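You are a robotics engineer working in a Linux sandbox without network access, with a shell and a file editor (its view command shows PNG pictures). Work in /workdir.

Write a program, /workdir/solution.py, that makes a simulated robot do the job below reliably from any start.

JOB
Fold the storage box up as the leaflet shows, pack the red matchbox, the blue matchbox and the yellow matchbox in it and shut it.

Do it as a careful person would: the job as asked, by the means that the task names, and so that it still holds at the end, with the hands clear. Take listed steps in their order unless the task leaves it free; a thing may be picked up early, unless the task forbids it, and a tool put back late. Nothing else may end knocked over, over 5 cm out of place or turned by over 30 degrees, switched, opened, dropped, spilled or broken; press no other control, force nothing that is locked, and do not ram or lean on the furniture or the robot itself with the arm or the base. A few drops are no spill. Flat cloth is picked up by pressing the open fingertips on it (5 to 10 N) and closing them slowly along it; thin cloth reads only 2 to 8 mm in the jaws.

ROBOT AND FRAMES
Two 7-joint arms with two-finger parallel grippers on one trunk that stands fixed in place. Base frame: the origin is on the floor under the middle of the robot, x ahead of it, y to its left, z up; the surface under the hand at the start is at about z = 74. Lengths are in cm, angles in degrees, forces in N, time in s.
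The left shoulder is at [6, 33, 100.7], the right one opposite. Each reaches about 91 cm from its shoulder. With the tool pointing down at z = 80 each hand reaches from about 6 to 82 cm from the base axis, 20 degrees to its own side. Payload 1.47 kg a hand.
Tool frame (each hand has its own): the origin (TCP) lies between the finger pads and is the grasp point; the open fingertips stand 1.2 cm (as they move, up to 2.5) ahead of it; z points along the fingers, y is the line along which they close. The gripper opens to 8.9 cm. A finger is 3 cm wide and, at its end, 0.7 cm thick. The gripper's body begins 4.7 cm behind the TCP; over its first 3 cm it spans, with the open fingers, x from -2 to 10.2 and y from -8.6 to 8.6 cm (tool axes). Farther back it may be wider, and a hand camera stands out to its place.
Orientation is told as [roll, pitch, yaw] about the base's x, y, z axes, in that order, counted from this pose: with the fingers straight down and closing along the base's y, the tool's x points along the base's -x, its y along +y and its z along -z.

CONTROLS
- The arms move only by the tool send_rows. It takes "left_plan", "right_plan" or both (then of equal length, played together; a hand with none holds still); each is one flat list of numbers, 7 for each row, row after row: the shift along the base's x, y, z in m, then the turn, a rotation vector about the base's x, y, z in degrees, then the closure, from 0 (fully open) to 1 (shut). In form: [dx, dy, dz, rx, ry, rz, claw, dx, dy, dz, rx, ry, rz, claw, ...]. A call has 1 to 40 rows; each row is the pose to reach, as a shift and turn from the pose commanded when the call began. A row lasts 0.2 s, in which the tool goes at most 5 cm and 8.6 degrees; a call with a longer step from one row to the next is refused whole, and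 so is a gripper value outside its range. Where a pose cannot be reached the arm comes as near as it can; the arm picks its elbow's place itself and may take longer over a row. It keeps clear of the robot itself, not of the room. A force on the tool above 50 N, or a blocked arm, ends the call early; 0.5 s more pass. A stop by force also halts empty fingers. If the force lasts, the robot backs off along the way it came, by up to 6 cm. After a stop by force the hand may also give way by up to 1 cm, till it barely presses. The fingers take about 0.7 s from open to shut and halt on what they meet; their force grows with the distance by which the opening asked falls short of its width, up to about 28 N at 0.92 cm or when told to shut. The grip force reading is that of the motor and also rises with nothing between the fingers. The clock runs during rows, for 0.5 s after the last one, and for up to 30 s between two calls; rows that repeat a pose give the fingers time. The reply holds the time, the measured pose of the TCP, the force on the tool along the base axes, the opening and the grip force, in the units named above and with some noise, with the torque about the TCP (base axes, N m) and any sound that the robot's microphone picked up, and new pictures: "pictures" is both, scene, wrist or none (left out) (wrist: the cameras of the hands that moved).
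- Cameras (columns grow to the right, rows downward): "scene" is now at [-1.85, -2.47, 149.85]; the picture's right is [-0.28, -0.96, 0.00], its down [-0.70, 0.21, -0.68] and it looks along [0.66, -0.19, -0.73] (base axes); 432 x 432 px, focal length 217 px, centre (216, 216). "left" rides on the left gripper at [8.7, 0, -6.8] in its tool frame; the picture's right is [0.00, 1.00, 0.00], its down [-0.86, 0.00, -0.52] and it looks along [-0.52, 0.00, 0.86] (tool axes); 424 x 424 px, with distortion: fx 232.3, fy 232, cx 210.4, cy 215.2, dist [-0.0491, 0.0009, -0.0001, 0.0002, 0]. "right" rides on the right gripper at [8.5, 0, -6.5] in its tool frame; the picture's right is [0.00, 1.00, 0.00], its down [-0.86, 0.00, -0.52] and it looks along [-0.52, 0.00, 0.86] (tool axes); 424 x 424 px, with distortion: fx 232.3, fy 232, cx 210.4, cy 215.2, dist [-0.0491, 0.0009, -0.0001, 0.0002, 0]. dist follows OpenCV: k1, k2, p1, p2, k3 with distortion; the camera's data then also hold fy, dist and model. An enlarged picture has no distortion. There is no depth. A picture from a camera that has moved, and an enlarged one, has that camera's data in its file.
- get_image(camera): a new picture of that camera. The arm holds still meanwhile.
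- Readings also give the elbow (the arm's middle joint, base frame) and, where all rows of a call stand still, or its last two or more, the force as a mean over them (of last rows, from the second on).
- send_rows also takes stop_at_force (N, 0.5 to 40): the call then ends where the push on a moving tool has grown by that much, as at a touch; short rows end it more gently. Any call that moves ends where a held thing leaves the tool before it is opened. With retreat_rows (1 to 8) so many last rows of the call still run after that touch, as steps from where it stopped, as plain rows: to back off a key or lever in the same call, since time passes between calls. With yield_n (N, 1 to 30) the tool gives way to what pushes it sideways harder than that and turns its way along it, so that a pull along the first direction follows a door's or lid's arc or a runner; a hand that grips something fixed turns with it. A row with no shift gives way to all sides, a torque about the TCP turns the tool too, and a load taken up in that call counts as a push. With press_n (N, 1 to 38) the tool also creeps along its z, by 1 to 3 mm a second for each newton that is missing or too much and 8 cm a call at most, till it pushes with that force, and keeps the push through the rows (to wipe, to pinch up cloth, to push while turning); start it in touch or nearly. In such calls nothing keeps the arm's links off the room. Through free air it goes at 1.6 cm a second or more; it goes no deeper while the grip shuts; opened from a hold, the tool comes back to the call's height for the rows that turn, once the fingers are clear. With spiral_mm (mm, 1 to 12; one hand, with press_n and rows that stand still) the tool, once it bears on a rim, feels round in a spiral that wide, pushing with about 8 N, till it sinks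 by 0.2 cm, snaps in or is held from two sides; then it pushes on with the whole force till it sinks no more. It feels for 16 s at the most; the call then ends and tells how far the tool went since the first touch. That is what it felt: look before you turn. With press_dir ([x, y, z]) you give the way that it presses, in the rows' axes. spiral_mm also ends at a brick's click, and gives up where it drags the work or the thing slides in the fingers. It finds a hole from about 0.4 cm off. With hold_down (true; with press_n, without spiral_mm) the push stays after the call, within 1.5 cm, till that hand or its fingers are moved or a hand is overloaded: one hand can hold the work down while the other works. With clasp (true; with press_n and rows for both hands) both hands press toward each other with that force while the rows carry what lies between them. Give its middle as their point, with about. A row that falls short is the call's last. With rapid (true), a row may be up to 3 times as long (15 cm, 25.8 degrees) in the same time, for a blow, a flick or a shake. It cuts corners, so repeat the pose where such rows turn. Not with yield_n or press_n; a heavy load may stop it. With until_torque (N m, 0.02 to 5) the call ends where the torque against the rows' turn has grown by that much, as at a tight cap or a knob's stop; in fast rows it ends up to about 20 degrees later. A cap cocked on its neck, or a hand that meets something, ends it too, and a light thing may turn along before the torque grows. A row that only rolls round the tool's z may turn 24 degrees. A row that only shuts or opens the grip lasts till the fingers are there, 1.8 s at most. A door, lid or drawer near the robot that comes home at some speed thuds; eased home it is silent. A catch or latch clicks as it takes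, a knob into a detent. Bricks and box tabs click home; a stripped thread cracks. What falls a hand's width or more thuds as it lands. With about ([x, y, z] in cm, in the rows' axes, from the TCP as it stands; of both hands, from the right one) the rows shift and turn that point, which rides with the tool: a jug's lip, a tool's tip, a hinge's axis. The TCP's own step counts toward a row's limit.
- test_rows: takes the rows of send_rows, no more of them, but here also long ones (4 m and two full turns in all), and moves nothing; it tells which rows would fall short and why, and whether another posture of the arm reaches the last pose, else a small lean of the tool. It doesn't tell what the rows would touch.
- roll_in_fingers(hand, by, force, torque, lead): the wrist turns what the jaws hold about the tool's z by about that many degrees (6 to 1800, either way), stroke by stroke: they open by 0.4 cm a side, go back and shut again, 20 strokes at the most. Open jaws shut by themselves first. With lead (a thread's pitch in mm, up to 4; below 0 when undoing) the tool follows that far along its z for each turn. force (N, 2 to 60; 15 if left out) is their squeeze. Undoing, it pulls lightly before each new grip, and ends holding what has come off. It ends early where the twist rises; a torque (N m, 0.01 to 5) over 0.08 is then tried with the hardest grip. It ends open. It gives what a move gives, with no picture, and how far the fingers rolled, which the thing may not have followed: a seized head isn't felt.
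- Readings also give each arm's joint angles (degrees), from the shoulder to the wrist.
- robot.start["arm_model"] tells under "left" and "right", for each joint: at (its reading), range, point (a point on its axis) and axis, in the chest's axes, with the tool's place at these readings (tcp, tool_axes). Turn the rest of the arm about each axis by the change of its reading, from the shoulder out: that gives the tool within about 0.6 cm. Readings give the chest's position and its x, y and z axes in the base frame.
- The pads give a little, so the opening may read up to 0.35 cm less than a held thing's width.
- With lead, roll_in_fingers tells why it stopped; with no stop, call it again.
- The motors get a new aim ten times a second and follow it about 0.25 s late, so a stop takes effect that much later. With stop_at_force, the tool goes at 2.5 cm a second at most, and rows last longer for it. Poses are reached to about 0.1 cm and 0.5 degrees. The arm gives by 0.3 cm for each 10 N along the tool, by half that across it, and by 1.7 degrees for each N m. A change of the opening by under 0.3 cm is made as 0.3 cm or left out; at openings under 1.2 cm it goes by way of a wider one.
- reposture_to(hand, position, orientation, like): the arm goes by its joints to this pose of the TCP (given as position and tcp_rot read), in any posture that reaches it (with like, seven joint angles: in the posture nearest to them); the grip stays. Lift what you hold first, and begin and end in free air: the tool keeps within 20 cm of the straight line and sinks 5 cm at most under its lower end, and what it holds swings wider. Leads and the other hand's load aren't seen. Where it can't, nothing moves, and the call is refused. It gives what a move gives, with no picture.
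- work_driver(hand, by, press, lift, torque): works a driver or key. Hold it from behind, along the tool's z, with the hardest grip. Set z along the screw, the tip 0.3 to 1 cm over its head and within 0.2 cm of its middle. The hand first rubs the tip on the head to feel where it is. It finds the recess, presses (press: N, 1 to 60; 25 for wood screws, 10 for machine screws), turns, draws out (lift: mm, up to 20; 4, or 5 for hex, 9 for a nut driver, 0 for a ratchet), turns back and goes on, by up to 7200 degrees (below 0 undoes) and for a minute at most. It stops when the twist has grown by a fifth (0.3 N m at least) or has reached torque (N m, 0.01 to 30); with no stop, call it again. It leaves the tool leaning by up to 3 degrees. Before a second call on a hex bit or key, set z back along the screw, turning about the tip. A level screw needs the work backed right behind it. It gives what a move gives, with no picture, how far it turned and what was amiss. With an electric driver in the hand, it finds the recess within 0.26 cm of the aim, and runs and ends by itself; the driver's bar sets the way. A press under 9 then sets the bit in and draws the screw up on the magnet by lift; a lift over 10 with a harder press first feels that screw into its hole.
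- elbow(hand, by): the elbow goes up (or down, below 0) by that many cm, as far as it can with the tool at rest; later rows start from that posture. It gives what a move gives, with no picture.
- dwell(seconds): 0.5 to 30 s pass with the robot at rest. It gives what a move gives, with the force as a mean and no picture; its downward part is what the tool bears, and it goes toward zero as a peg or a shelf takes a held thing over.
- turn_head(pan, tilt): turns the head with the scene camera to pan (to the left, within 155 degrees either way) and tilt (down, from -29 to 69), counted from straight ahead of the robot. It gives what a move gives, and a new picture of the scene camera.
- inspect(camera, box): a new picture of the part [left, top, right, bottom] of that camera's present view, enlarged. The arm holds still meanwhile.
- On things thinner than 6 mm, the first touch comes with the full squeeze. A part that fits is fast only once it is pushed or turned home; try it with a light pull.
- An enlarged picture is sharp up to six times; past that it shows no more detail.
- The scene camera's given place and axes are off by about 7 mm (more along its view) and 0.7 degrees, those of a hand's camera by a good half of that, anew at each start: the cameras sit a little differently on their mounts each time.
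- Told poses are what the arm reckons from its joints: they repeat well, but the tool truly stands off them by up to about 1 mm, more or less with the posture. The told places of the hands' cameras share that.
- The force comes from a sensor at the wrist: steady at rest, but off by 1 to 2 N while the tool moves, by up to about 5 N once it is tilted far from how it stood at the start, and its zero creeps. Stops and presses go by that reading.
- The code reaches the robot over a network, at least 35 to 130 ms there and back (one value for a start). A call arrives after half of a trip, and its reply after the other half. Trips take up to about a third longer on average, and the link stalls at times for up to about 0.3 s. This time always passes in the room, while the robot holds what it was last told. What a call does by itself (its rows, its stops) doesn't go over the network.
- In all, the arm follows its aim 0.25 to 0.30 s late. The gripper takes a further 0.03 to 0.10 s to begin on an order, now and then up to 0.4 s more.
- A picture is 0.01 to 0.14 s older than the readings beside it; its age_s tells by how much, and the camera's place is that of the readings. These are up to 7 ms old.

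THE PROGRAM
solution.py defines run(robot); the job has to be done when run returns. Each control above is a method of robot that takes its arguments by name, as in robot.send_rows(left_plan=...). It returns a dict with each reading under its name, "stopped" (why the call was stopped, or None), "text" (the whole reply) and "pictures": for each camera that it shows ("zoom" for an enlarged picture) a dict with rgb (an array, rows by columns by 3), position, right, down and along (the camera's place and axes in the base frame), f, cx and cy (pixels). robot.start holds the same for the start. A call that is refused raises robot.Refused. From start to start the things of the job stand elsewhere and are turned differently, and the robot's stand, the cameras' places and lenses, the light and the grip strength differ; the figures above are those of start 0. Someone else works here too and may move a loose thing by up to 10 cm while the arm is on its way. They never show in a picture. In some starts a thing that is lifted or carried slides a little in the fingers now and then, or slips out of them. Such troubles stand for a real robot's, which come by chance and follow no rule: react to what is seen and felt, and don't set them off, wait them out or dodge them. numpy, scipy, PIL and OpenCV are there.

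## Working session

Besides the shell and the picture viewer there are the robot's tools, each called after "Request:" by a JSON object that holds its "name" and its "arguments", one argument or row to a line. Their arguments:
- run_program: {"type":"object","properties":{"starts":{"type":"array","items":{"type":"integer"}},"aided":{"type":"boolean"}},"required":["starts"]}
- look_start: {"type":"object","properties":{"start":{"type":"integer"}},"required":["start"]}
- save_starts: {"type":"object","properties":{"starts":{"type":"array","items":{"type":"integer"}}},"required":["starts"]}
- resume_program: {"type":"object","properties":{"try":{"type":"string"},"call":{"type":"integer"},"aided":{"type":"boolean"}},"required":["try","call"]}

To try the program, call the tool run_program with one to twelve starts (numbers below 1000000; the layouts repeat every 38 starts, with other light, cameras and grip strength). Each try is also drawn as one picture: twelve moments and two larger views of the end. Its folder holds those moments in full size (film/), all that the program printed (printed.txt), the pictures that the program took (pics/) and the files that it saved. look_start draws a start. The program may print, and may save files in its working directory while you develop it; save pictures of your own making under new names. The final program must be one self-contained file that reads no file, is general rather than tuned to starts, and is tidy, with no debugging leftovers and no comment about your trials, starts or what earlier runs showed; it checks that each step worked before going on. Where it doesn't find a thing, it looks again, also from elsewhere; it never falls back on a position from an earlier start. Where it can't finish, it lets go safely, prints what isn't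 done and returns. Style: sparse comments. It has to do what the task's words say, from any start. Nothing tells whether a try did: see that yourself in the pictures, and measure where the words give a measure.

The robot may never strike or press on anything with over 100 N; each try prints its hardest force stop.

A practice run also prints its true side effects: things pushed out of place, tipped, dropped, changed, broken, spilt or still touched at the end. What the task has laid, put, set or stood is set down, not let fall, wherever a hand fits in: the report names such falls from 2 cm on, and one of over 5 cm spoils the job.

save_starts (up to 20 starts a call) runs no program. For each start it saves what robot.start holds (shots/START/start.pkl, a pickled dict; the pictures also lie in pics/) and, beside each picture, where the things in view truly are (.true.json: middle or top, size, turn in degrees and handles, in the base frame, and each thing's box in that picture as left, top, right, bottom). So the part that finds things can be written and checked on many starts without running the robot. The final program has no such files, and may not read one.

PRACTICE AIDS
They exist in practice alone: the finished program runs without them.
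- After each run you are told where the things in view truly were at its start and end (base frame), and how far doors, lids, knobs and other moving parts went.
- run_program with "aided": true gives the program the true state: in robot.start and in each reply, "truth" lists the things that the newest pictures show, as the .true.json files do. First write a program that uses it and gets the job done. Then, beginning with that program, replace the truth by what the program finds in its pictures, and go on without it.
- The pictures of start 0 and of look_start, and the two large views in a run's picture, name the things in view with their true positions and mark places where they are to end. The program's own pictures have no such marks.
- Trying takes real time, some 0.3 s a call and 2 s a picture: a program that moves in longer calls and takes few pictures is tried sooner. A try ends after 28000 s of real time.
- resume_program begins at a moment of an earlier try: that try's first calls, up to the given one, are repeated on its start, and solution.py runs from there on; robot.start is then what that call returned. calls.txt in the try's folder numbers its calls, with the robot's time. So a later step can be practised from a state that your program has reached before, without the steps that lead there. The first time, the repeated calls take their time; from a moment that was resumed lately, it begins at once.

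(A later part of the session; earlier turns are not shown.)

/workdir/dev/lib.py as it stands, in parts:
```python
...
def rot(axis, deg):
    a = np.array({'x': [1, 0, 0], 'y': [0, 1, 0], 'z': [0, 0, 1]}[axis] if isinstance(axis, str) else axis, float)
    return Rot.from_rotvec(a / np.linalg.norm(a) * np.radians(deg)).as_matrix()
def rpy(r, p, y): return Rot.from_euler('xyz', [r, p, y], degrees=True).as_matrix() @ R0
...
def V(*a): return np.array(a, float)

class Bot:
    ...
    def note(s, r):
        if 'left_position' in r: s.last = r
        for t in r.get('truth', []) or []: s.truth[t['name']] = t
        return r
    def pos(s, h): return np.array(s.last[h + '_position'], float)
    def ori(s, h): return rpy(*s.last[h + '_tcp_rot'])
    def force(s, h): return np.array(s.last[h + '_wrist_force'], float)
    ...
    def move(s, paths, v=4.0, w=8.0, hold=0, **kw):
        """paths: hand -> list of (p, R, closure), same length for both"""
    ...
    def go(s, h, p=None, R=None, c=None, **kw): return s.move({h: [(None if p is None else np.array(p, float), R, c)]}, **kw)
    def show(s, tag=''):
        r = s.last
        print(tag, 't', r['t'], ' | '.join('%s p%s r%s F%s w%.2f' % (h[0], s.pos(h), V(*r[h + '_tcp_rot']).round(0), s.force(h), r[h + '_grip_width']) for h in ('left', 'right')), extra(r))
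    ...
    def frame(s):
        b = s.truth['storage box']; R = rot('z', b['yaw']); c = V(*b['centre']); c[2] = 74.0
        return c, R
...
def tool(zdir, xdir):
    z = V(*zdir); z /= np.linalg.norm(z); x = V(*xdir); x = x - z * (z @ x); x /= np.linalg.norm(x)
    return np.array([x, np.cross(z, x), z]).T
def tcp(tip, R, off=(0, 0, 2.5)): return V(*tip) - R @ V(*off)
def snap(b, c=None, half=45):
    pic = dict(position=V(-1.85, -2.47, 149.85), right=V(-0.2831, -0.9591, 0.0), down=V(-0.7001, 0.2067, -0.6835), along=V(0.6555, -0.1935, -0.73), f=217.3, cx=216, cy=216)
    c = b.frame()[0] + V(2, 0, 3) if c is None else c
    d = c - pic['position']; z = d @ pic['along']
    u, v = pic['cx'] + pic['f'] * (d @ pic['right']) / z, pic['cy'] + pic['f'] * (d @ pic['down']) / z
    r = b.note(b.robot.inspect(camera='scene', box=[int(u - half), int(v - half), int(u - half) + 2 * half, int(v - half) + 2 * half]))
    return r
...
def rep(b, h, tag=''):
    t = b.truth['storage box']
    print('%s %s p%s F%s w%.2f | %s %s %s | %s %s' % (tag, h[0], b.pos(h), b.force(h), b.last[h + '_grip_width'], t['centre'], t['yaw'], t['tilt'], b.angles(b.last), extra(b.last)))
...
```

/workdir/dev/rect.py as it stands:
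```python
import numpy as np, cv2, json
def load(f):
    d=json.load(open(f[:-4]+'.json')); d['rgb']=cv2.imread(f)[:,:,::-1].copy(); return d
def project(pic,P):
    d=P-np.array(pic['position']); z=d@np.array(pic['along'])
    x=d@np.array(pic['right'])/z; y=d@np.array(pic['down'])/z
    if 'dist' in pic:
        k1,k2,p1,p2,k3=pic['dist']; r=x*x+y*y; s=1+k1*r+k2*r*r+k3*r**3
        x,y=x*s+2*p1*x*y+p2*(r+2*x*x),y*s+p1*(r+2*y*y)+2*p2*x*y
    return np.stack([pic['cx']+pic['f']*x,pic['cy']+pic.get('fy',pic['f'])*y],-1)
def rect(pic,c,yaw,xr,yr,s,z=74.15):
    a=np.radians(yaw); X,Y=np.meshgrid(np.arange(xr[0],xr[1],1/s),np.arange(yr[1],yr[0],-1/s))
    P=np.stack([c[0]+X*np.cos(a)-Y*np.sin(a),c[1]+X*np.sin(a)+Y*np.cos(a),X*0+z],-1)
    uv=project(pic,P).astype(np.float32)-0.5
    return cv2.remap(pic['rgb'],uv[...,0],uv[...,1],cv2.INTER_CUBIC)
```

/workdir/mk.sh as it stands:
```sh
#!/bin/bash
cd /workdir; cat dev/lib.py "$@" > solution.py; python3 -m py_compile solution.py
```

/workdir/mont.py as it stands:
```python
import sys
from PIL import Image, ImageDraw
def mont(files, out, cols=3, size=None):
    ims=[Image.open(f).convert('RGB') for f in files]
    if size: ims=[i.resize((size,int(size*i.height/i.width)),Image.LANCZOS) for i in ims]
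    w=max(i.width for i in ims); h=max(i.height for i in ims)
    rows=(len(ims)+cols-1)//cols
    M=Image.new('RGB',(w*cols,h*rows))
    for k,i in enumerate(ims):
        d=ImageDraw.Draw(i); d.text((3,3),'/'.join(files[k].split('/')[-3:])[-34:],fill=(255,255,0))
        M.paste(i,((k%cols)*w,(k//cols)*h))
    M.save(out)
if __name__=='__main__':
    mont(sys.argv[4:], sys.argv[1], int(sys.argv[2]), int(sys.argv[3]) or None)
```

Request:
{"name": "resume_program", "arguments": {
  "try": "010_start0",
  "call": 16,
  "aided": true
}}

```text
start 0: the program ran to its end; ended at 113 s after 34 calls; force stops 0; side effects: keepsake is still touched; keepsake front is still touched; picture: runs/012_start0/film.png
truly, at the start (base frame, cm): storage box middle [48.3, -33.9, 74.1], turned -85.0 degrees; red matchbox middle [58.5, -11.3, 74.8], turned -7.0 degrees; storage box inside top [48.7, -33.9, 74.2], turned -85.0 degrees; blue matchbox middle [66.4, -51.8, 74.8], turned -1.0 degrees; yellow matchbox middle [74.0, -3.6, 74.8], turned -108.0 degrees; short paste brush middle [59.4, 1.5, 83.6], turned -90.0 degrees; yellow little drawer middle [51.0, 10.5, 79.2], turned 0.0 degrees; glue pot middle [58.5, 1.5, 77.3], turned -90.0 degrees; red little drawer middle [64.5, 10.0, 79.2], turned -86.0 degrees; storage box right wall top middle [49.5, -48.1, 74.1], turned to 0.0 degrees (shut 90.0, open 0.0); storage box right front ear middle [41.4, -45.2, 74.1], turned to -0.0 degrees (shut 90.0, open 0.0); storage box right inner wall middle [49.8, -51.0, 74.1], turned to 0.0 degrees (shut 90.0, open 0.0); storage box right outer wall middle [49.3, -45.2, 74.1], turned to -0.0 degrees (shut 90.0, open 0.0); storage box right back ear middle [57.1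, -43.9, 74.1], turned to 0.0 degrees (shut 90.0, open 0.0); storage box front wall middle [40.3, -34.6, 74.1], turned to 0.0 degrees (shut 90.0, open 0.0); storage box left inner wall middle [46.9, -16.9, 74.1], turned to 0.0 degrees (shut 90.0, open 0.0)
truly, at the end (base frame, cm): storage box middle [44.0, -26.3, 74.1], turned -92.0 degrees; red matchbox middle [58.5, -11.3, 74.8], turned -7.0 degrees; storage box inside top [44.4, -26.3, 74.2], turned -92.0 degrees; yellow matchbox middle [74.0, -3.6, 74.8], turned -108.0 degrees; storage box right outer wall middle [43.5, -37.6, 74.1], turned to 0.8 degrees (shut 90.0, open 0.0); storage box front wall middle [38.7, -26.0, 76.8], turned to 91.1 degrees (shut 90.0, open 0.0); storage box right front ear middle [38.2, -36.7, 76.6], turned to -0.3 degrees (shut 90.0, open 0.0); storage box left front ear middle [39.2, -15.4, 76.6], turned to 0.3 degrees (shut 90.0, open 0.0); storage box right wall top middle [43.4, -40.5, 74.2], turned to 0.0 degrees (shut 90.0, open 0.0); storage box right back ear middle [51.4, -37.3, 74.2], turned to 1.3 degrees (shut 90.0, open 0.0); storage box right inner wall middle [43.2, -43.4, 74.2], turned to -0.0 degrees (shut 90.0, open 0.0); storage box back wall middle [52.0, -26.6, 74.1], turned to 0.0 degrees (shut 90.0, open 0.0); storage box left outer wall middle [44.5, -15.0, 74.1], turned to -0.0 degrees (shut 90.0, open 0.0); storage box left wall top middle [44.6, -12.1, 74.1], turned to -0.0 degrees (shut 90.0, open 0.0); storage box left inner wall middle [44.7, -9.2, 74.1], turned to -0.0 degrees (shut 90.0, open 0.0); storage box right lid wing middle [59.7, -36.7, 74.1], turned to 1.4 degrees (shut 90.0, open 0.0)
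truly, parts that move: storage box right wall top turns from 90 (shut) to 0 (open) degrees: 0 at the start, 0 to 0 on the way, 0 at the end; storage box right front ear turns from 90 (shut) to 0 (open) degrees: -0 at the start, -0.3 to 0.5 on the way, -0.3 at the end; storage box right inner wall turns from 90 (shut) to 0 (open) degrees: 0 at the start, 0 to 0 on the way, -0 at the end; storage box right outer wall turns from 90 (shut) to 0 (open) degrees: -0 at the start, -0 to 2.9 on the way, 0.8 at the end; storage box right back ear turns from 90 (shut) to 0 (open) degrees: 0 at the start, 0 to 2.7 on the way, 1.3 at the end; storage box front wall turns from 90 (shut) to 0 (open) degrees: 0 at the start, 0 to 113.9 on the way, 91.1 at the end; storage box left inner wall turns from 90 (shut) to 0 (open) degrees: 0 at the start, 0 to 0 on the way, -0 at the end; storage box right lid wing turns from 90 (shut) to 0 (open) degrees: 0.3 at the start, 0.3 to 2.1 on the way, 1.4 at the end
2  72.67] r[  11.   48. -178.] F[-0.4 -1.5  0.7] w0.00 | r p[ 42.53 -32.56  77.02] r[ -9. -31. 158.] F[-1.  -0.6  8.7] w0.00 
 t 46.5 l p[ 32.35 -21.47  72.63] r[  11.   48. -178.] F[-1.7 -2.   0.1] w0.00 | r p[ 42.57 -32.56  77.02] r[ -9. -31. 158.] F[-0.6 -0.4  8.1] w0.00 
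z-2.0 l p[ 32.48 -21.35  73.56] F[-0.7 -1.6  0.7] w0.00 | [43.5, -26.2, 74.1] -90.0 0 | FW=12 
z-1.5 l p[ 32.44 -21.42  74.1 ] F[-0.8 -1.8 -1.4] w0.00 | [43.6, -26.2, 74.2] -90.0 1 | FW=15 RBE=1 RLW=1 ROW=1 
z-1.0 l p[ 32.46 -21.43  74.65] F[-0.9 -1.7  0.6] w0.00 | [43.6, -26.2, 74.3] -90.0 1 | FW=19 RBE=2 RLW=1 ROW=2 
z-0.5 l p[ 32.53 -21.41  75.11] F[-1.2 -1.6 -1.7] w0.00 | [43.6, -26.2, 74.3] -90.0 2 | FW=22 RBE=2 RLW=2 ROW=2 
z0.0 l p[ 32.49 -21.41  75.7 ] F[-1.  -1.8 -1.6] w0.00 | [43.6, -26.2, 74.3] -90.0 2 | FW=27 RBE=2 RLW=1 ROW=2 
z0.5 l p[ 32.49 -21.4   76.11] F[-0.8 -1.6  0.5] w0.00 | [43.6, -26.2, 74.3] -90.0 2 | FW=30 RBE=2 RLW=1 ROW=2 
back l p[ 32.48 -21.43  73.64] F[-0.4 -1.9  0.5] w0.00 | [43.7, -26.2, 74.1] -90.0 0 | FW=12 RBE=1 RLW=1 ROW=1 
a30 l p[ 32.68 -21.41  76.83] F[-1.2 -1.8 -1.4] w0.00 | [43.7, -26.2, 74.3] -90.0 1 | FW=38 RBE=2 RLW=1 ROW=1 
  back l p[ 32.53 -21.41  74.97] F[-1.6 -1.8  0.2] w0.00 | [43.7, -26.2, 74.1] -90.0 0 | FW=24 RBE=1 RLW=1 ROW=1 
a50 l p[ 33.27 -21.4   77.93] F[-1.9 -1.6  0.4] w0.00 | [43.8, -26.2, 74.5] -91.0 3 | FW=48 RBE=3 RLW=2 ROW=3 
  back l p[ 32.5  -21.47  76.23] F[-0.9 -2.2  0.9] w0.00 | [43.8, -26.2, 74.1] -91.0 0 | FW=32 RBE=1 RLW=1 ROW=1 
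a70 l p[ 34.25 -21.35  78.73] F[-1.8 -2.  -1.2] w0.00 | [44.0, -26.3, 74.3] -92.0 2 | FW=66 RBE=2 RLW=2 ROW=2 
  back l p[ 32.92 -21.37  77.43] F[-0.5 -1.7 -0.5] w0.00 | [44.0, -26.3, 74.1] -92.0 0 | FW=44 RBE=1 RLW=1 ROW=1 
a90 l p[ 35.42 -21.4   79.31] F[-2.  -2.1  0. ] w0.00 | [44.0, -26.3, 74.1] -92.0 0 | FW=83 RBE=1 RLW=1 ROW=1 
  back l p[ 33.72 -21.4   78.41] F[-1.5 -2.2  0.5] w0.00 | [44.0, -26.3, 74.1] -92.0 0 | FW=60 RBE=1 RLW=1 ROW=1 
a110 l p[ 36.61 -21.36  79.28] F[-1.7 -1.4  1.5] w0.00 | [44.0, -26.3, 74.1] -92.0 0 | FW=98 RBE=1 ROW=1 
  back l p[ 34.77 -21.35  79.07] F[-1.2 -2.1  0.6] w0.00 | [44.0, -26.3, 74.1] -92.0 0 | FW=75 RBE=1 RLW=1 ROW=1 
a130 l p[ 37.86 -21.34  78.89] F[-1.4 -2.5  1.7] w0.00 | [44.0, -26.3, 74.1] -92.0 0 | FW=114 RBE=1 ROW=1 
  back l p[ 36.07 -21.37  79.35] F[-1.3 -1.5  0.4] w0.00 | [44.0, -26.3, 74.1] -92.0 0 | FW=91 RBE=1 RLW=1 ROW=1 
later l p[ 36.08 -21.38  79.35] F[-1.2 -1.9  0.4] w0.00 | [44.0, -26.3, 74.1] -92.0 0 | FW=91 RBE=1 RLW=1 ROW=1
```

```bash
cd /workdir; tail -3 runs/012_start0/calls.txt; cat > dev/e8.py <<'EOF'
def run(robot):
    b = Bot(robot); snap(b, V(45,-26,77))
    c, B = b.frame(); R = b.ori('left')
    def P(a, r=3.6):
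        t = np.radians(a); return (tcp(c + B @ V(-4.5, -5.35 - r * np.cos(t) - 0.7 * np.sin(t), r * np.sin(t) - 0.7 * np.cos(t)), R), R, 1)
    for a in (90, 80, 70, 60, 50, 40):
        b.move({'left': [P(a)]}, v=0.6, hold=2); rep(b, 'left', 'back%d' % a)
    b.note(robot.dwell(seconds=20)); rep(b, 'left', 'later')
    for top in (145, 160, 175):
        b.move({'left': [P(a) for a in range(40, top + 1, 15)]}, v=0.6, hold=3); rep(b, 'left', 'a%d' % top)
        if top == 175: snap(b); b.note(robot.dwell(seconds=10)); rep(b, 'left', 'held')
        b.move({'left': [P(a) for a in range(top, 39, -15)]}, v=0.6, hold=3); rep(b, 'left', '  back')
        b.note(robot.dwell(seconds=10)); rep(b, 'left', '  later')
    snap(b)
EOF
./mk.sh dev/e8.py
```

```text
48 92.5 s send_rows
49 92.5 s inspect
50 113.1 s dwell
```

Request:
{"name": "resume_program", "arguments": {
  "try": "012_start0",
  "call": 50,
  "aided": true
}}

```text
start 0: the program ran to its end; ended at 212 s after 20 calls; force stops 1, the hardest at 50 N; side effects: keepsake is still touched; picture: runs/013_start0/film.png
truly, at the start (base frame, cm): storage box middle [48.3, -33.9, 74.1], turned -85.0 degrees; red matchbox middle [58.5, -11.3, 74.8], turned -7.0 degrees; storage box inside top [48.7, -33.9, 74.2], turned -85.0 degrees; blue matchbox middle [66.4, -51.8, 74.8], turned -1.0 degrees; yellow matchbox middle [74.0, -3.6, 74.8], turned -108.0 degrees; short paste brush middle [59.4, 1.5, 83.6], turned -90.0 degrees; yellow little drawer middle [51.0, 10.5, 79.2], turned 0.0 degrees; glue pot middle [58.5, 1.5, 77.3], turned -90.0 degrees; red little drawer middle [64.5, 10.0, 79.2], turned -86.0 degrees; storage box right wall top middle [49.5, -48.1, 74.1], turned to 0.0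 degrees (shut 90.0, open 0.0); storage box right front ear middle [41.4, -45.2, 74.1], turned to -0.0 degrees (shut 90.0, open 0.0); storage box right inner wall middle [49.8, -51.0, 74.1], turned to 0.0 degrees (shut 90.0, open 0.0); storage box right outer wall middle [49.3, -45.2, 74.1], turned to -0.0 degrees (shut 90.0, open 0.0); storage box right back ear middle [57.1, -43.9, 74.1], turned to 0.0 degrees (shut 90.0, open 0.0); storage box front wall middle [40.3, -34.6, 74.1], turned to 0.0 degrees (shut 90.0, open 0.0); storage box left inner wall middle [46.9, -16.9, 74.1], turned to 0.0 degrees (shut 90.0, open 0.0)
truly, at the end (base frame, cm): storage box middle [44.8, -26.6, 74.1], turned -99.0 degrees; red matchbox middle [58.5, -11.3, 74.8], turned -7.0 degrees; storage box inside top [45.2, -26.7, 74.2], turned -99.0 degrees; yellow matchbox middle [74.0, -3.6, 74.8], turned -108.0 degrees; storage box right outer wall middle [43.0, -37.8, 74.1], turned to 0.2 degrees (shut 90.0, open 0.0); storage box right front ear middle [37.2, -36.2, 76.6], turned to -0.3 degrees (shut 90.0, open 0.0); storage box front wall middle [38.9, -25.7, 76.7], turned to 75.2 degrees (shut 90.0, open 0.0); storage box right wall top middle [42.6, -40.7, 74.1], turned to -0.0 degrees (shut 90.0, open 0.0); storage box left front ear middle [40.6, -15.1, 76.6], turned to 0.2 degrees (shut 90.0, open 0.0); storage box right back ear middle [50.9, -38.4, 74.1], turned to 1.2 degrees (shut 90.0, open 0.0); storage box right inner wall middle [42.1, -43.5, 74.1], turned to -0.0 degrees (shut 90.0, open 0.0); storage box back wall middle [52.8, -27.9, 74.1], turned to 0.0 degrees (shut 90.0, open 0.0); storage box left outer wall middle [46.6, -15.5, 74.1], turned to 0.0 degrees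 (shut 90.0, open 0.0); storage box left wall top middle [47.1, -12.6, 74.1], turned to -0.0 degrees (shut 90.0, open 0.0); storage box right lid wing middle [59.2, -38.8, 74.1], turned to 1.2 degrees (shut 90.0, open 0.0); storage box left inner wall middle [47.5, -9.7, 74.1], turned to -0.0 degrees (shut 90.0, open 0.0)
truly, parts that move: storage box right wall top turns from 90 (shut) to 0 (open) degrees: 0 at the start, 0 to 0 on the way, -0 at the end; storage box right front ear turns from 90 (shut) to 0 (open) degrees: -0 at the start, -0.3 to 0.5 on the way, -0.3 at the end; storage box right inner wall turns from 90 (shut) to 0 (open) degrees: 0 at the start, 0 to 0 on the way, -0 at the end; storage box right outer wall turns from 90 (shut) to 0 (open) degrees: -0 at the start, -0 to 2.9 on the way, 0.2 at the end; storage box right back ear turns from 90 (shut) to 0 (open) degrees: 0 at the start, 0 to 2.7 on the way, 1.2 at the end; storage box front wall turns from 90 (shut) to 0 (open) degrees: 0 at the start, 0 to 128.3 on the way, 75.2 at the end; storage box left inner wall turns from 90 (shut) to 0 (open) degrees: 0 at the start, 0 to 0 on the way, -0 at the end; storage box right lid wing turns from 90 (shut) to 0 (open) degrees: 0.3 at the start, 0.3 to 2.1 on the way, 1.2 at the end
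back90 l p[ 36.26 -21.15  79.21] F[-1.3 -2.1  1. ] w0.00 | [44.0, -26.3, 74.1] -92.0 0 | FW=94 RBE=1 ROW=1 
back80 l p[ 35.61 -21.14  79.03] F[-1.2 -2.2  0.2] w0.00 | [44.0, -26.3, 74.1] -92.0 0 | FW=85 RBE=1 RLW=1 ROW=1 
back70 l p[ 35.08 -21.08  78.81] F[-1.  -1.6  0.8] w0.00 | [44.0, -26.3, 74.1] -93.0 0 | FW=78 RBE=1 RLW=1 ROW=1 
back60 l p[ 34.6  -21.1   78.36] F[-0.7 -1.7  0.1] w0.00 | [44.0, -26.3, 74.1] -93.0 0 | FW=70 RBE=1 RLW=1 ROW=1 
back50 l p[ 34.14 -21.07  77.93] F[-0.6 -2.1  0.5] w0.00 | [44.0, -26.3, 74.1] -93.0 0 | FW=61 RBE=1 RLW=1 ROW=1 
back40 l p[ 33.77 -21.07  77.44] F[-0.3 -1.9  0.6] w0.00 | [44.0, -26.3, 74.1] -93.0 0 | FW=59 RBE=1 RLW=1 ROW=1 
later l p[ 33.77 -21.07  77.43] F[-0.3 -2.   0.6] w0.00 | [44.0, -26.3, 74.1] -93.0 0 | FW=59 RBE=1 RLW=1 ROW=1 
a145 l p[ 39.27 -21.43  78.69] F[-6.1  0.5  8.2] w0.00 | [44.1, -26.3, 74.1] -93.0 0 | FW=127 RBE=1 ROW=1 
  back l p[ 33.81 -21.08  77.4 ] F[-0.3 -1.9  0.8] w0.00 | [44.1, -26.3, 74.1] -93.0 0 | FW=69 RBE=1 RLW=1 ROW=1 
  later l p[ 33.81 -21.08  77.4 ] F[-0.2 -2.   0.7] w0.00 | [44.1, -26.3, 74.1] -93.0 0 | FW=69 RBE=1 RLW=1 ROW=1 
  SHORT left 1.2 1.2 
a160 l p[ 39.72 -21.6   78.63] F[-10.8   4.3  17.9] w0.00 | [44.3, -26.5, 74.1] -95.0 0 | FW=128 RBE=1 
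  back l p[ 33.79 -21.09  77.39] F[-0.3 -1.9  0.5] w0.00 | [44.3, -26.4, 74.1] -95.0 0 | FW=73 RBE=1 RLW=1 
  later l p[ 33.79 -21.09  77.39] F[-0.3 -2.   0.4] w0.00 | [44.3, -26.4, 74.1] -95.0 0 | FW=73 RBE=1 RLW=1 
a175 l p[ 39.93 -21.66  78.38] F[-2.8 -2.1  3.7] w0.00 | [44.6, -26.6, 74.1] -97.0 0 | FW=128 RBE=1 stops so far: 1, the hardest at 50 N stopped in row 21 (left hand): the force on the tool passed its limit at 50 N (the readings are from after the stop); the commanded pose is now the measured one
held l p[ 39.89 -21.66  78.36] F[-1.  -1.6  1.3] w0.00 | [44.6, -26.6, 74.1] -97.0 0 | FW=127 RBE=1 stops so far: 1, the hardest at 50 N
  back l p[ 33.81 -21.1   77.36] F[-0.3 -1.8  0.4] w0.00 | [44.8, -26.6, 74.1] -99.0 0 | FW=75 RBE=1 RLW=1 stops so far: 1, the hardest at 50 N
  later l p[ 33.81 -21.1   77.36] F[-0.3 -1.8  0.4] w0.00 | [44.8, -26.6, 74.1] -99.0 0 | FW=75 RBE=1 RLW=1 stops so far: 1, the hardest at 50 N
```

```bash
cd /workdir; ls runs/013_start0/pics/; python3 mont.py tmp/m.png 2 600 $(ls runs/013_start0/pics/*zoom.png | tail -2)
```

```text
071_zoom.json
071_zoom.png
092_zoom.json
092_zoom.png
098_zoom.json
098_zoom.png
```

View /workdir/tmp/m.png

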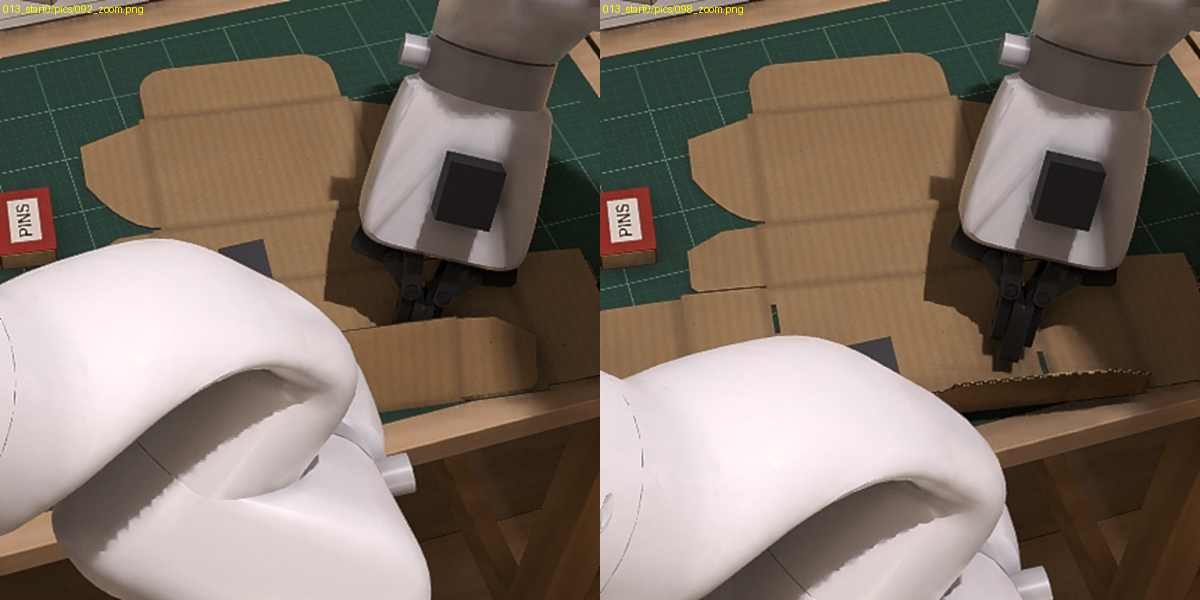

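```bash
cd /workdir; tail -1 runs/013_start0/calls.txt; cat > dev/e8.py <<'EOF'
def run(robot):
    b = Bot(robot); snap(b, V(45,-26,77))
    c, B = b.frame(); R = b.ori('left')
    b.go('right', b.pos('right') + V(0, 0, 1)); b.go('right', b.pos('right') + B @ V(-1, 4, -0.5))
    b.go('right', b.pos('right') + V(0, 0, -1.5), v=0.2, stop_at_force=2)
    b.go('right', press_n=10, hold_down=True, press_dir=[0, 0, -1], hold=3); b.show('hold')
    c, B = b.frame(); R = B @ tool((0, 1, -1.2), (0, 1, 1))
    def P(a, r=3.6):
        t = np.radians(a); return (tcp(c + B @ V(-4.5, -5.35 - r * np.cos(t) - 0.7 * np.sin(t), r * np.sin(t) - 0.7 * np.cos(t)), R), R, 1)
    b.move({'left': [P(a) for a in range(40, 121, 10)]}, v=0.6); rep(b, 'left', 'a')
    for a in range(124, 170, 3):
        b.move({'left': [P(a)]}, v=0.6, hold=1); rep(b, 'left', 'a%d' % a)
        if np.linalg.norm(b.force('left')) > 7: break
    top = a; b.show()
    for wait in (30, 60, 0, 0, 0, 0):
        b.move({'left': [P(a) for a in list(range(top, 39, -15))[::-1]]}, v=1, hold=1)
        for k in range(wait // 30): b.note(robot.dwell(seconds=30))
        rep(b, 'left', 'held %d' % wait)
        b.move({'left': [P(a) for a in range(top, 39, -15)]}, v=1, hold=3); rep(b, 'left', '  back')
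    b.note(robot.dwell(seconds=30)); rep(b, 'left', '  later')
EOF
./mk.sh dev/e8.py
```

```text
70 212.3 s inspect
```

Request:
{"name": "resume_program", "arguments": {
  "try": "013_start0",
  "call": 58,
  "aided": true
}}

```text
start 0: the program ran to its end; ended at 321 s after 35 calls; force stops 0; side effects: keepsake is still touched; picture: runs/014_start0/film.png
truly, at the start (base frame, cm): storage box middle [48.3, -33.9, 74.1], turned -85.0 degrees; red matchbox middle [58.5, -11.3, 74.8], turned -7.0 degrees; storage box inside top [48.7, -33.9, 74.2], turned -85.0 degrees; blue matchbox middle [66.4, -51.8, 74.8], turned -1.0 degrees; yellow matchbox middle [74.0, -3.6, 74.8], turned -108.0 degrees; short paste brush middle [59.4, 1.5, 83.6], turned -90.0 degrees; yellow little drawer middle [51.0, 10.5, 79.2], turned 0.0 degrees; glue pot middle [58.5, 1.5, 77.3], turned -90.0 degrees; red little drawer middle [64.5, 10.0, 79.2], turned -86.0 degrees; storage box right wall top middle [49.5, -48.1, 74.1], turned to 0.0 degrees (shut 90.0, open 0.0); storage box right front ear middle [41.4, -45.2, 74.1], turned to -0.0 degrees (shut 90.0, open 0.0); storage box right inner wall middle [49.8, -51.0, 74.1], turned to 0.0 degrees (shut 90.0, open 0.0); storage box right outer wall middle [49.3, -45.2, 74.1], turned to -0.0 degrees (shut 90.0, open 0.0); storage box right back ear middle [57.1, -43.9, 74.1], turned to 0.0 degrees (shut 90.0, open 0.0); storage box front wall middle [40.3, -34.6, 74.1], turned to 0.0 degrees (shut 90.0, open 0.0); storage box left inner wall middle [46.9, -16.9, 74.1], turned to 0.0 degrees (shut 90.0, open 0.0)
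truly, at the end (base frame, cm): storage box middle [45.5, -26.0, 74.1], turned -93.0 degrees; red matchbox middle [58.5, -11.3, 74.8], turned -7.0 degrees; storage box inside top [45.9, -26.1, 74.2], turned -93.0 degrees; blue matchbox middle [66.4, -51.8, 74.8], turned -1.0 degrees; yellow matchbox middle [74.0, -3.6, 74.8], turned -108.0 degrees; storage box right outer wall middle [44.9, -37.3, 74.1], turned to 0.0 degrees (shut 90.0, open 0.0); storage box front wall middle [39.9, -25.7, 76.7], turned to 83.7 degrees (shut 90.0, open 0.0); storage box left front ear middle [40.5, -15.0, 76.6], turned to -0.9 degrees (shut 90.0, open 0.0); storage box right front ear middle [39.2, -36.4, 76.6], turned to -0.9 degrees (shut 90.0, open 0.0); storage box right back ear middle [52.8, -37.1, 74.1], turned to 1.0 degrees (shut 90.0, open 0.0); storage box right wall top middle [44.7, -40.2, 74.1], turned to -0.0 degrees (shut 90.0, open 0.0); storage box back wall middle [53.6, -26.5, 74.1], turned to 0.0 degrees (shut 90.0, open 0.0); storage box right inner wall middle [44.5, -43.1, 74.1], turned to -0.0 degrees (shut 90.0, open 0.0); storage box left outer wall middle [46.2, -14.8, 74.1], turned to 0.0 degrees (shut 90.0, open 0.0); storage box left wall top middle [46.4, -11.8, 74.1], turned to -0.0 degrees (shut 90.0, open 0.0); storage box right lid wing middle [61.1, -36.7, 74.1], turned to 1.0 degrees (shut 90.0, open 0.0)
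truly, parts that move: storage box right wall top turns from 90 (shut) to 0 (open) degrees: 0 at the start, 0 to 0 on the way, -0 at the end; storage box right front ear turns from 90 (shut) to 0 (open) degrees: -0 at the start, -6.1 to -0 on the way, -0.9 at the end; storage box right inner wall turns from 90 (shut) to 0 (open) degrees: 0 at the start, 0 to 0 on the way, -0 at the end; storage box right outer wall turns from 90 (shut) to 0 (open) degrees: -0 at the start, -0 to 0.8 on the way, 0 at the end; storage box right back ear turns from 90 (shut) to 0 (open) degrees: 0 at the start, 0 to 1.3 on the way, 1 at the end; storage box front wall turns from 90 (shut) to 0 (open) degrees: 0 at the start, 0 to 140.8 on the way, 83.7 at the end; storage box left inner wall turns from 90 (shut) to 0 (open) degrees: 0 at the start, 0 to 0 on the way, -0 at the end; storage box left front ear turns from 90 (shut) to 0 (open) degrees: 0.3 at the start, -6.1 to 0.3 on the way, -0.9 at the end
[45.4, -26.0, 74.1] -93.0 0 | FW=128 RBE=1 
a142 l p[ 40.66 -21.38  78.72] F[-1.4 -2.7  1.2] w0.00 | [45.4, -26.0, 74.1] -93.0 0 | FW=130 RBE=1 
a145 l p[ 40.83 -21.37  78.58] F[-1.1 -1.5  1.2] w0.00 | [45.4, -26.0, 74.1] -93.0 0 | FW=133 RBE=1 
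a148 l p[ 40.98 -21.38  78.44] F[-0.9 -1.1  1.4] w0.00 | [45.4, -26.0, 74.1] -93.0 0 | FW=136 RBE=1 
a151 l p[ 41.04 -21.41  78.34] F[-1.  -1.2  1.9] w0.00 | [45.4, -26.0, 74.1] -93.0 0 | FW=137 RBE=1 
a154 l p[ 41.14 -21.43  78.22] F[-2.3 -2.   2.3] w0.00 | [45.4, -26.0, 74.1] -93.0 0 | FW=139 LFE=-2 RBE=1 RFE=-2 
a157 l p[ 41.21 -21.43  78.15] F[-3.4 -1.6  3.5] w0.00 | [45.4, -26.0, 74.1] -93.0 0 | FW=140 LFE=-5 RBE=1 RFE=-5 
a160 l p[ 41.24 -21.43  78.12] F[-4.5 -0.1  5.7] w0.00 | [45.4, -26.0, 74.1] -93.0 0 | FW=141 LFE=-6 RBE=1 RFE=-6 
 t 164.0 l p[ 41.24 -21.43  78.12] r[ -0.  40. 178.] F[-4.5 -0.1  5.7] w0.00 | r p[ 46.48 -31.71  77.03] r[ -9. -32. 158.] F[-1.5  0.4 10.3] w0.00 
held 30 l p[ 41.35 -21.45  78.13] F[-3.5  0.2  5. ] w0.00 | [45.4, -26.0, 74.1] -93.0 0 | FW=141 LFE=-6 RBE=1 RFE=-6 
  back l p[ 35.12 -21.15  77.69] F[-0.3 -1.5  0.1] w0.00 | [45.5, -26.0, 74.1] -93.0 0 | FW=84 LFE=-1 RBE=1 RFE=-1 RLW=1 
held 60 l p[ 41.35 -21.44  78.06] F[-3.3 -0.1  5. ] w0.00 | [45.5, -26.0, 74.1] -93.0 0 | FW=140 LFE=-6 RBE=1 RFE=-6 
  back l p[ 35.07 -21.18  77.67] F[-0.2 -1.3  0.3] w0.00 | [45.5, -26.0, 74.1] -93.0 0 | FW=84 LFE=-1 RBE=1 RFE=-1 RLW=1 
held 0 l p[ 41.3  -21.4   78.02] F[-4.4  0.8  4.3] w0.00 | [45.5, -26.0, 74.1] -93.0 0 | FW=140 LFE=-5 RBE=1 RFE=-5 
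  back l p[ 35.08 -21.21  77.68] F[-0.3 -1.3  0. ] w0.00 | [45.5, -26.0, 74.1] -93.0 0 | FW=84 LFE=-1 RBE=1 RFE=-1 RLW=1 
held 0 l p[ 41.33 -21.37  78.06] F[-3.4  0.9  4.5] w0.00 | [45.5, -26.0, 74.1] -93.0 0 | FW=140 LFE=-5 RBE=1 RFE=-5 
  back l p[ 35.05 -21.14  77.69] F[-0.3 -1.4  0. ] w0.00 | [45.5, -26.0, 74.1] -93.0 0 | FW=84 LFE=-1 RBE=1 RFE=-1 RLW=1 
held 0 l p[ 41.33 -21.39  78.03] F[-3.3  0.4  4.6] w0.00 | [45.5, -26.0, 74.1] -93.0 0 | FW=140 LFE=-5 RBE=1 RFE=-5 
  back l p[ 35.08 -21.15  77.72] F[-0.1 -1.4  0. ] w0.00 | [45.5, -26.0, 74.1] -93.0 0 | FW=84 LFE=-1 RBE=1 RFE=-1 RLW=1 
held 0 l p[ 41.32 -21.41  78.04] F[-3.9  1.3  5. ] w0.00 | [45.5, -26.0, 74.1] -93.0 0 | FW=140 LFE=-5 RBE=1 RFE=-5 
  back l p[ 35.14 -21.14  77.73] F[-0.2 -1.6  0.3] w0.00 | [45.5, -26.0, 74.1] -93.0 0 | FW=84 LFE=-1 RBE=1 RFE=-1 RLW=1 
  later l p[ 35.14 -21.13  77.72] F[-0.3 -1.3  0.2] w0.00 | [45.5, -26.0, 74.1] -93.0 0 | FW=84 LFE=-1 RBE=1 RFE=-1 RLW=1
```

```bash
cd /workdir
python3 - <<'EOF'
import sys,json,pickle; sys.path.insert(0,'dev')
from rect import *
ims=[]
for i in range(20):
    T={}
    for c in ['scene','left','right']:
        for t in json.load(open(f'shots/{i}/pics/000_{c}.true.json'))['things']: T[t['name']]=t
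    S=pickle.load(open(f'shots/{i}/start.pkl','rb'))
    print(i,[(k[:10],T[k]['centre'][:2],T[k]['yaw']) for k in ('glue pot','yellow little drawer') if k in T], S['left_position'],S['right_position'],S['left_tcp_rot'],S['right_tcp_rot'],S['head pan, tilt'],S['left_joint angles'][6],S['right_joint angles'][6])
    if i<12:
        im=rect(S['pictures']['scene'],(0,0),-90,(-35,75),(15,105),4,74)
        for x in range(-30,75,10): cv2.line(im,((x+35)*4,0),((x+35)*4,6),(255,255,0)); cv2.putText(im,str(-x),((x+35)*4-8,16),0,0.3,(255,255,0))
        for y in range(20,105,10): cv2.line(im,(0,(105-y)*4),(6,(105-y)*4),(255,255,0)); cv2.putText(im,str(y),(8,(105-y)*4+3),0,0.3,(255,255,0))
        ims.append(im)
M=np.vstack([np.hstack(ims[k:k+4]) for k in (0,4,8)])
cv2.imwrite('tmp/m.png',M[:,:,::-1])
EOF
```

```text
0 [('glue pot', [58.5, 1.5], -90.0), ('yellow lit', [51.0, 10.5], 0.0)] [51.24, 1.95, 104.91] [44.68, -49.01, 106.9] [0.1, 0.1, 0.0] [0.0, 0.0, 0.0] [-16.5, 46.9] -141.8 145.5
1 [('glue pot', [68.5, 1.5], -90.0), ('yellow lit', [61.0, 10.5], 0.0)] [45.9, 5.29, 99.85] [46.63, -33.34, 104.89] [-0.1, 0.0, -0.1] [0.0, 0.0, 0.0] [-16.8, 48.5] -145.2 157.3
2 [] [51.94, 56.52, 99.89] [46.58, -45.5, 103.41] [0.1, 0.0, 0.0] [0.0, 0.0, 0.0] [-21.0, 45.7] 149.5 154.0
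3 [('glue pot', [48.5, 6.5], -90.0), ('yellow lit', [41.0, 15.5], 0.0)] [39.08, 2.53, 108.07] [41.22, -39.6, 105.06] [0.0, 0.0, 0.0] [0.0, 0.0, 0.0] [-13.9, 53.6] -138.0 150.9
4 [('glue pot', [68.5, 1.5], -90.0), ('yellow lit', [61.0, 10.5], 0.0)] [46.24, 2.28, 107.67] [48.13, -42.32, 102.16] [0.0, 0.0, 0.1] [-0.1, 0.0, 0.2] [-17.9, 36.8] -141.6 155.2
5 [('glue pot', [68.5, 6.5], -90.0), ('yellow lit', [61.0, 15.5], 0.0)] [45.77, 6.99, 97.9] [49.13, -39.25, 100.27] [0.0, 0.0, 0.0] [0.0, -0.1, 0.1] [-15.6, 45.4] -146.8 158.6
6 [('glue pot', [58.5, 6.5], -90.0), ('yellow lit', [51.0, 15.5], 0.0)] [46.28, 0.01, 98.26] [43.86, -43.42, 107.64] [0.0, -0.1, -0.1] [0.0, 0.1, 0.0] [-14.6, 49.9] -138.8 146.5
7 [('yellow lit', [56.0, 15.5], 0.0)] [43.01, 48.26, 102.09] [39.37, -40.86, 108.08] [0.0, 0.0, 0.0] [0.0, 0.0, -0.1] [-16.3, 49.0] 147.2 147.4
8 [('glue pot', [48.5, 6.5], -90.0), ('yellow lit', [41.0, 15.5], 0.0)] [46.25, -1.45, 105.99] [31.41, -38.83, 98.0] [0.0, 0.0, 0.0] [-0.1, -0.1, 0.0] [-17.0, 52.0] -138.1 138.9
9 [('yellow lit', [56.0, 10.5], 0.0)] [38.92, -4.28, 106.28] [44.39, -39.92, 102.39] [0.1, 0.0, 0.0] [0.0, 0.0, 0.0] [-17.2, 48.2] -131.2 154.0
10 [('glue pot', [58.5, 6.5], -90.0), ('yellow lit', [51.0, 15.5], 0.0)] [46.25, 1.21, 103.52] [38.24, -37.28, 106.06] [0.0, 0.0, 0.0] [0.1, 0.0, 0.0] [-14.5, 49.0] -140.5 149.1
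11 [('glue pot', [58.5, 6.5], -90.0), ('yellow lit', [51.0, 15.5], 0.0)] [46.25, 2.64, 105.57] [43.93, -37.5, 99.59] [0.0, 0.0, 0.1] [0.0, -0.1, 0.0] [-11.1, 48.3] -142.1 154.4
12 [('glue pot', [68.5, 6.5], -90.0), ('yellow lit', [61.0, 15.5], 0.0)] [46.16, 3.35, 99.67] [46.82, -40.97, 98.27] [-0.1, -0.1, -0.1] [-0.1, 0.0, -0.1] [-12.8, 46.1] -142.8 159.2
13 [('glue pot', [63.5, 6.5], -90.0), ('yellow lit', [56.0, 15.5], 0.0)] [52.36, -0.88, 98.89] [45.52, -38.93, 104.69] [0.0, 0.0, 0.0] [0.0, 0.0, -0.2] [-17.7, 48.9] -138.9 157.4
14 [('glue pot', [48.5, 6.5], -90.0), ('yellow lit', [41.0, 15.5], 0.0)] [39.05, 2.95, 106.96] [47.84, -42.65, 99.03] [0.0, 0.0, 0.0] [0.0, 0.0, 0.0] [-16.7, 55.6] -138.6 155.9
15 [('glue pot', [43.5, 1.5], -90.0), ('yellow lit', [36.0, 10.5], 0.0)] [38.82, -5.09, 108.02] [44.58, -46.08, 102.38] [0.1, 0.1, 0.0] [0.0, 0.0, 0.0] [-24.7, 58.5] -130.6 145.0
16 [('glue pot', [63.5, 1.5], -90.0), ('yellow lit', [56.0, 10.5], 0.0)] [46.11, 3.15, 101.63] [46.41, -46.87, 103.43] [0.0, 0.0, -0.1] [0.0, 0.0, 0.1] [-20.2, 46.9] -142.6 153.0
17 [('glue pot', [63.5, 1.5], -90.0), ('yellow lit', [56.0, 10.5], 0.0)] [39.03, 2.93, 104.67] [37.37, -36.34, 107.74] [0.0, 0.0, 0.0] [0.0, 0.0, -0.1] [-18.8, 48.1] -138.6 150.2
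18 [] [55.88, 46.15, 99.24] [40.38, -49.81, 104.78] [0.0, 0.0, 0.0] [-0.1, 0.0, 0.2] [-24.6, 51.6] 153.0 139.9
19 [('glue pot', [58.5, 1.5], -90.0), ('yellow lit', [51.0, 10.5], 0.0)] [39.08, -2.98, 108.11] [46.65, -44.29, 107.39] [0.0, 0.0, 0.1] [0.0, 0.0, 0.1] [-13.1, 50.0] -132.3 153.0
```

View /workdir/tmp/m.png

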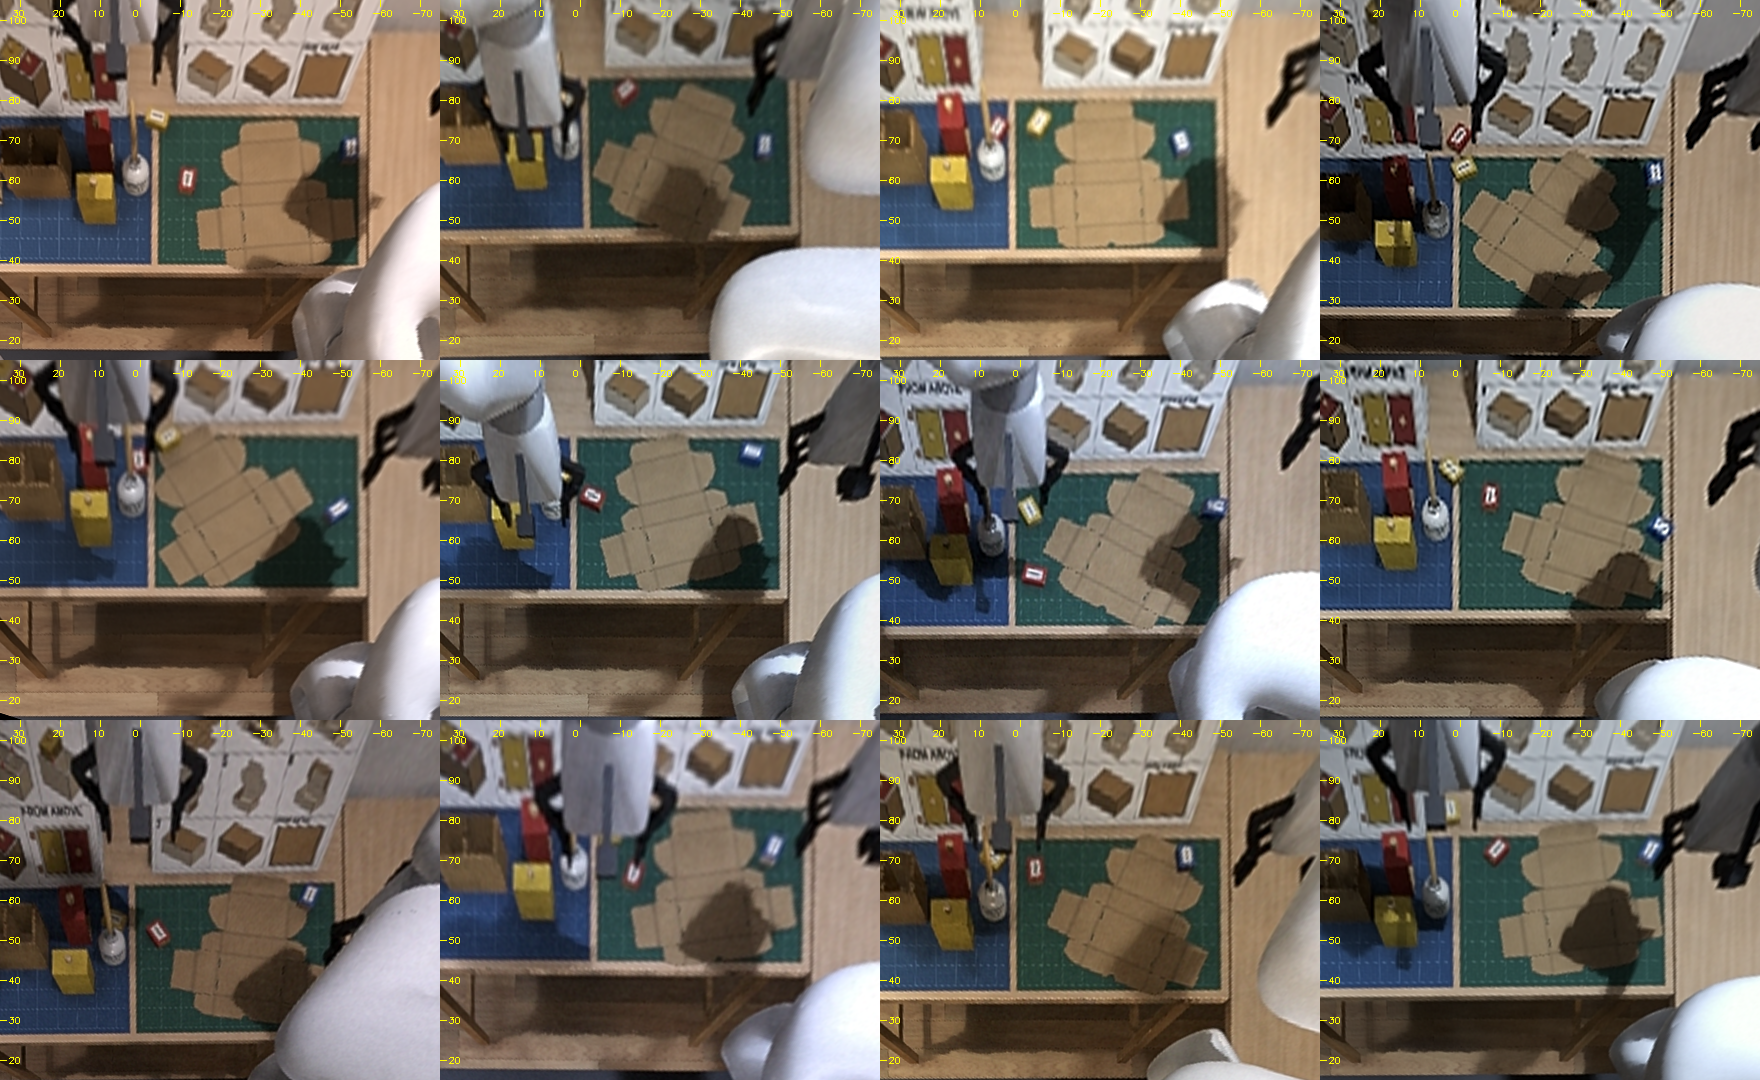

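```bash
cd /workdir
cat > dev/e9.py <<'EOF'
def run(robot):
    b = Bot(robot); c, B = b.frame()
    b.go('left', [45, 25, 108], c=0.5, hold=3); b.show()
    b.go('left', c=0.75, hold=3); b.show()
    b.go('left', c=0.25, hold=3); b.show()
    for X, Y, yaw in ((-9, 2, 0), (9, 2, 0), (0, 18, 0), (0, 6, 90), (0, 8, 180)):
        R = rot('z', yaw) @ rpy(0, 31.1, 0)
        cam = c + B @ V(X, Y, 30)
        b.go('right', cam - R @ V(8.5, 0, -6.5), R, hold=2)
        robot.get_image(camera='right')
        robot.inspect(camera='right', box=[112, 112, 312, 312])
EOF
./mk.sh dev/e9.py
```

```text
(no output)
```

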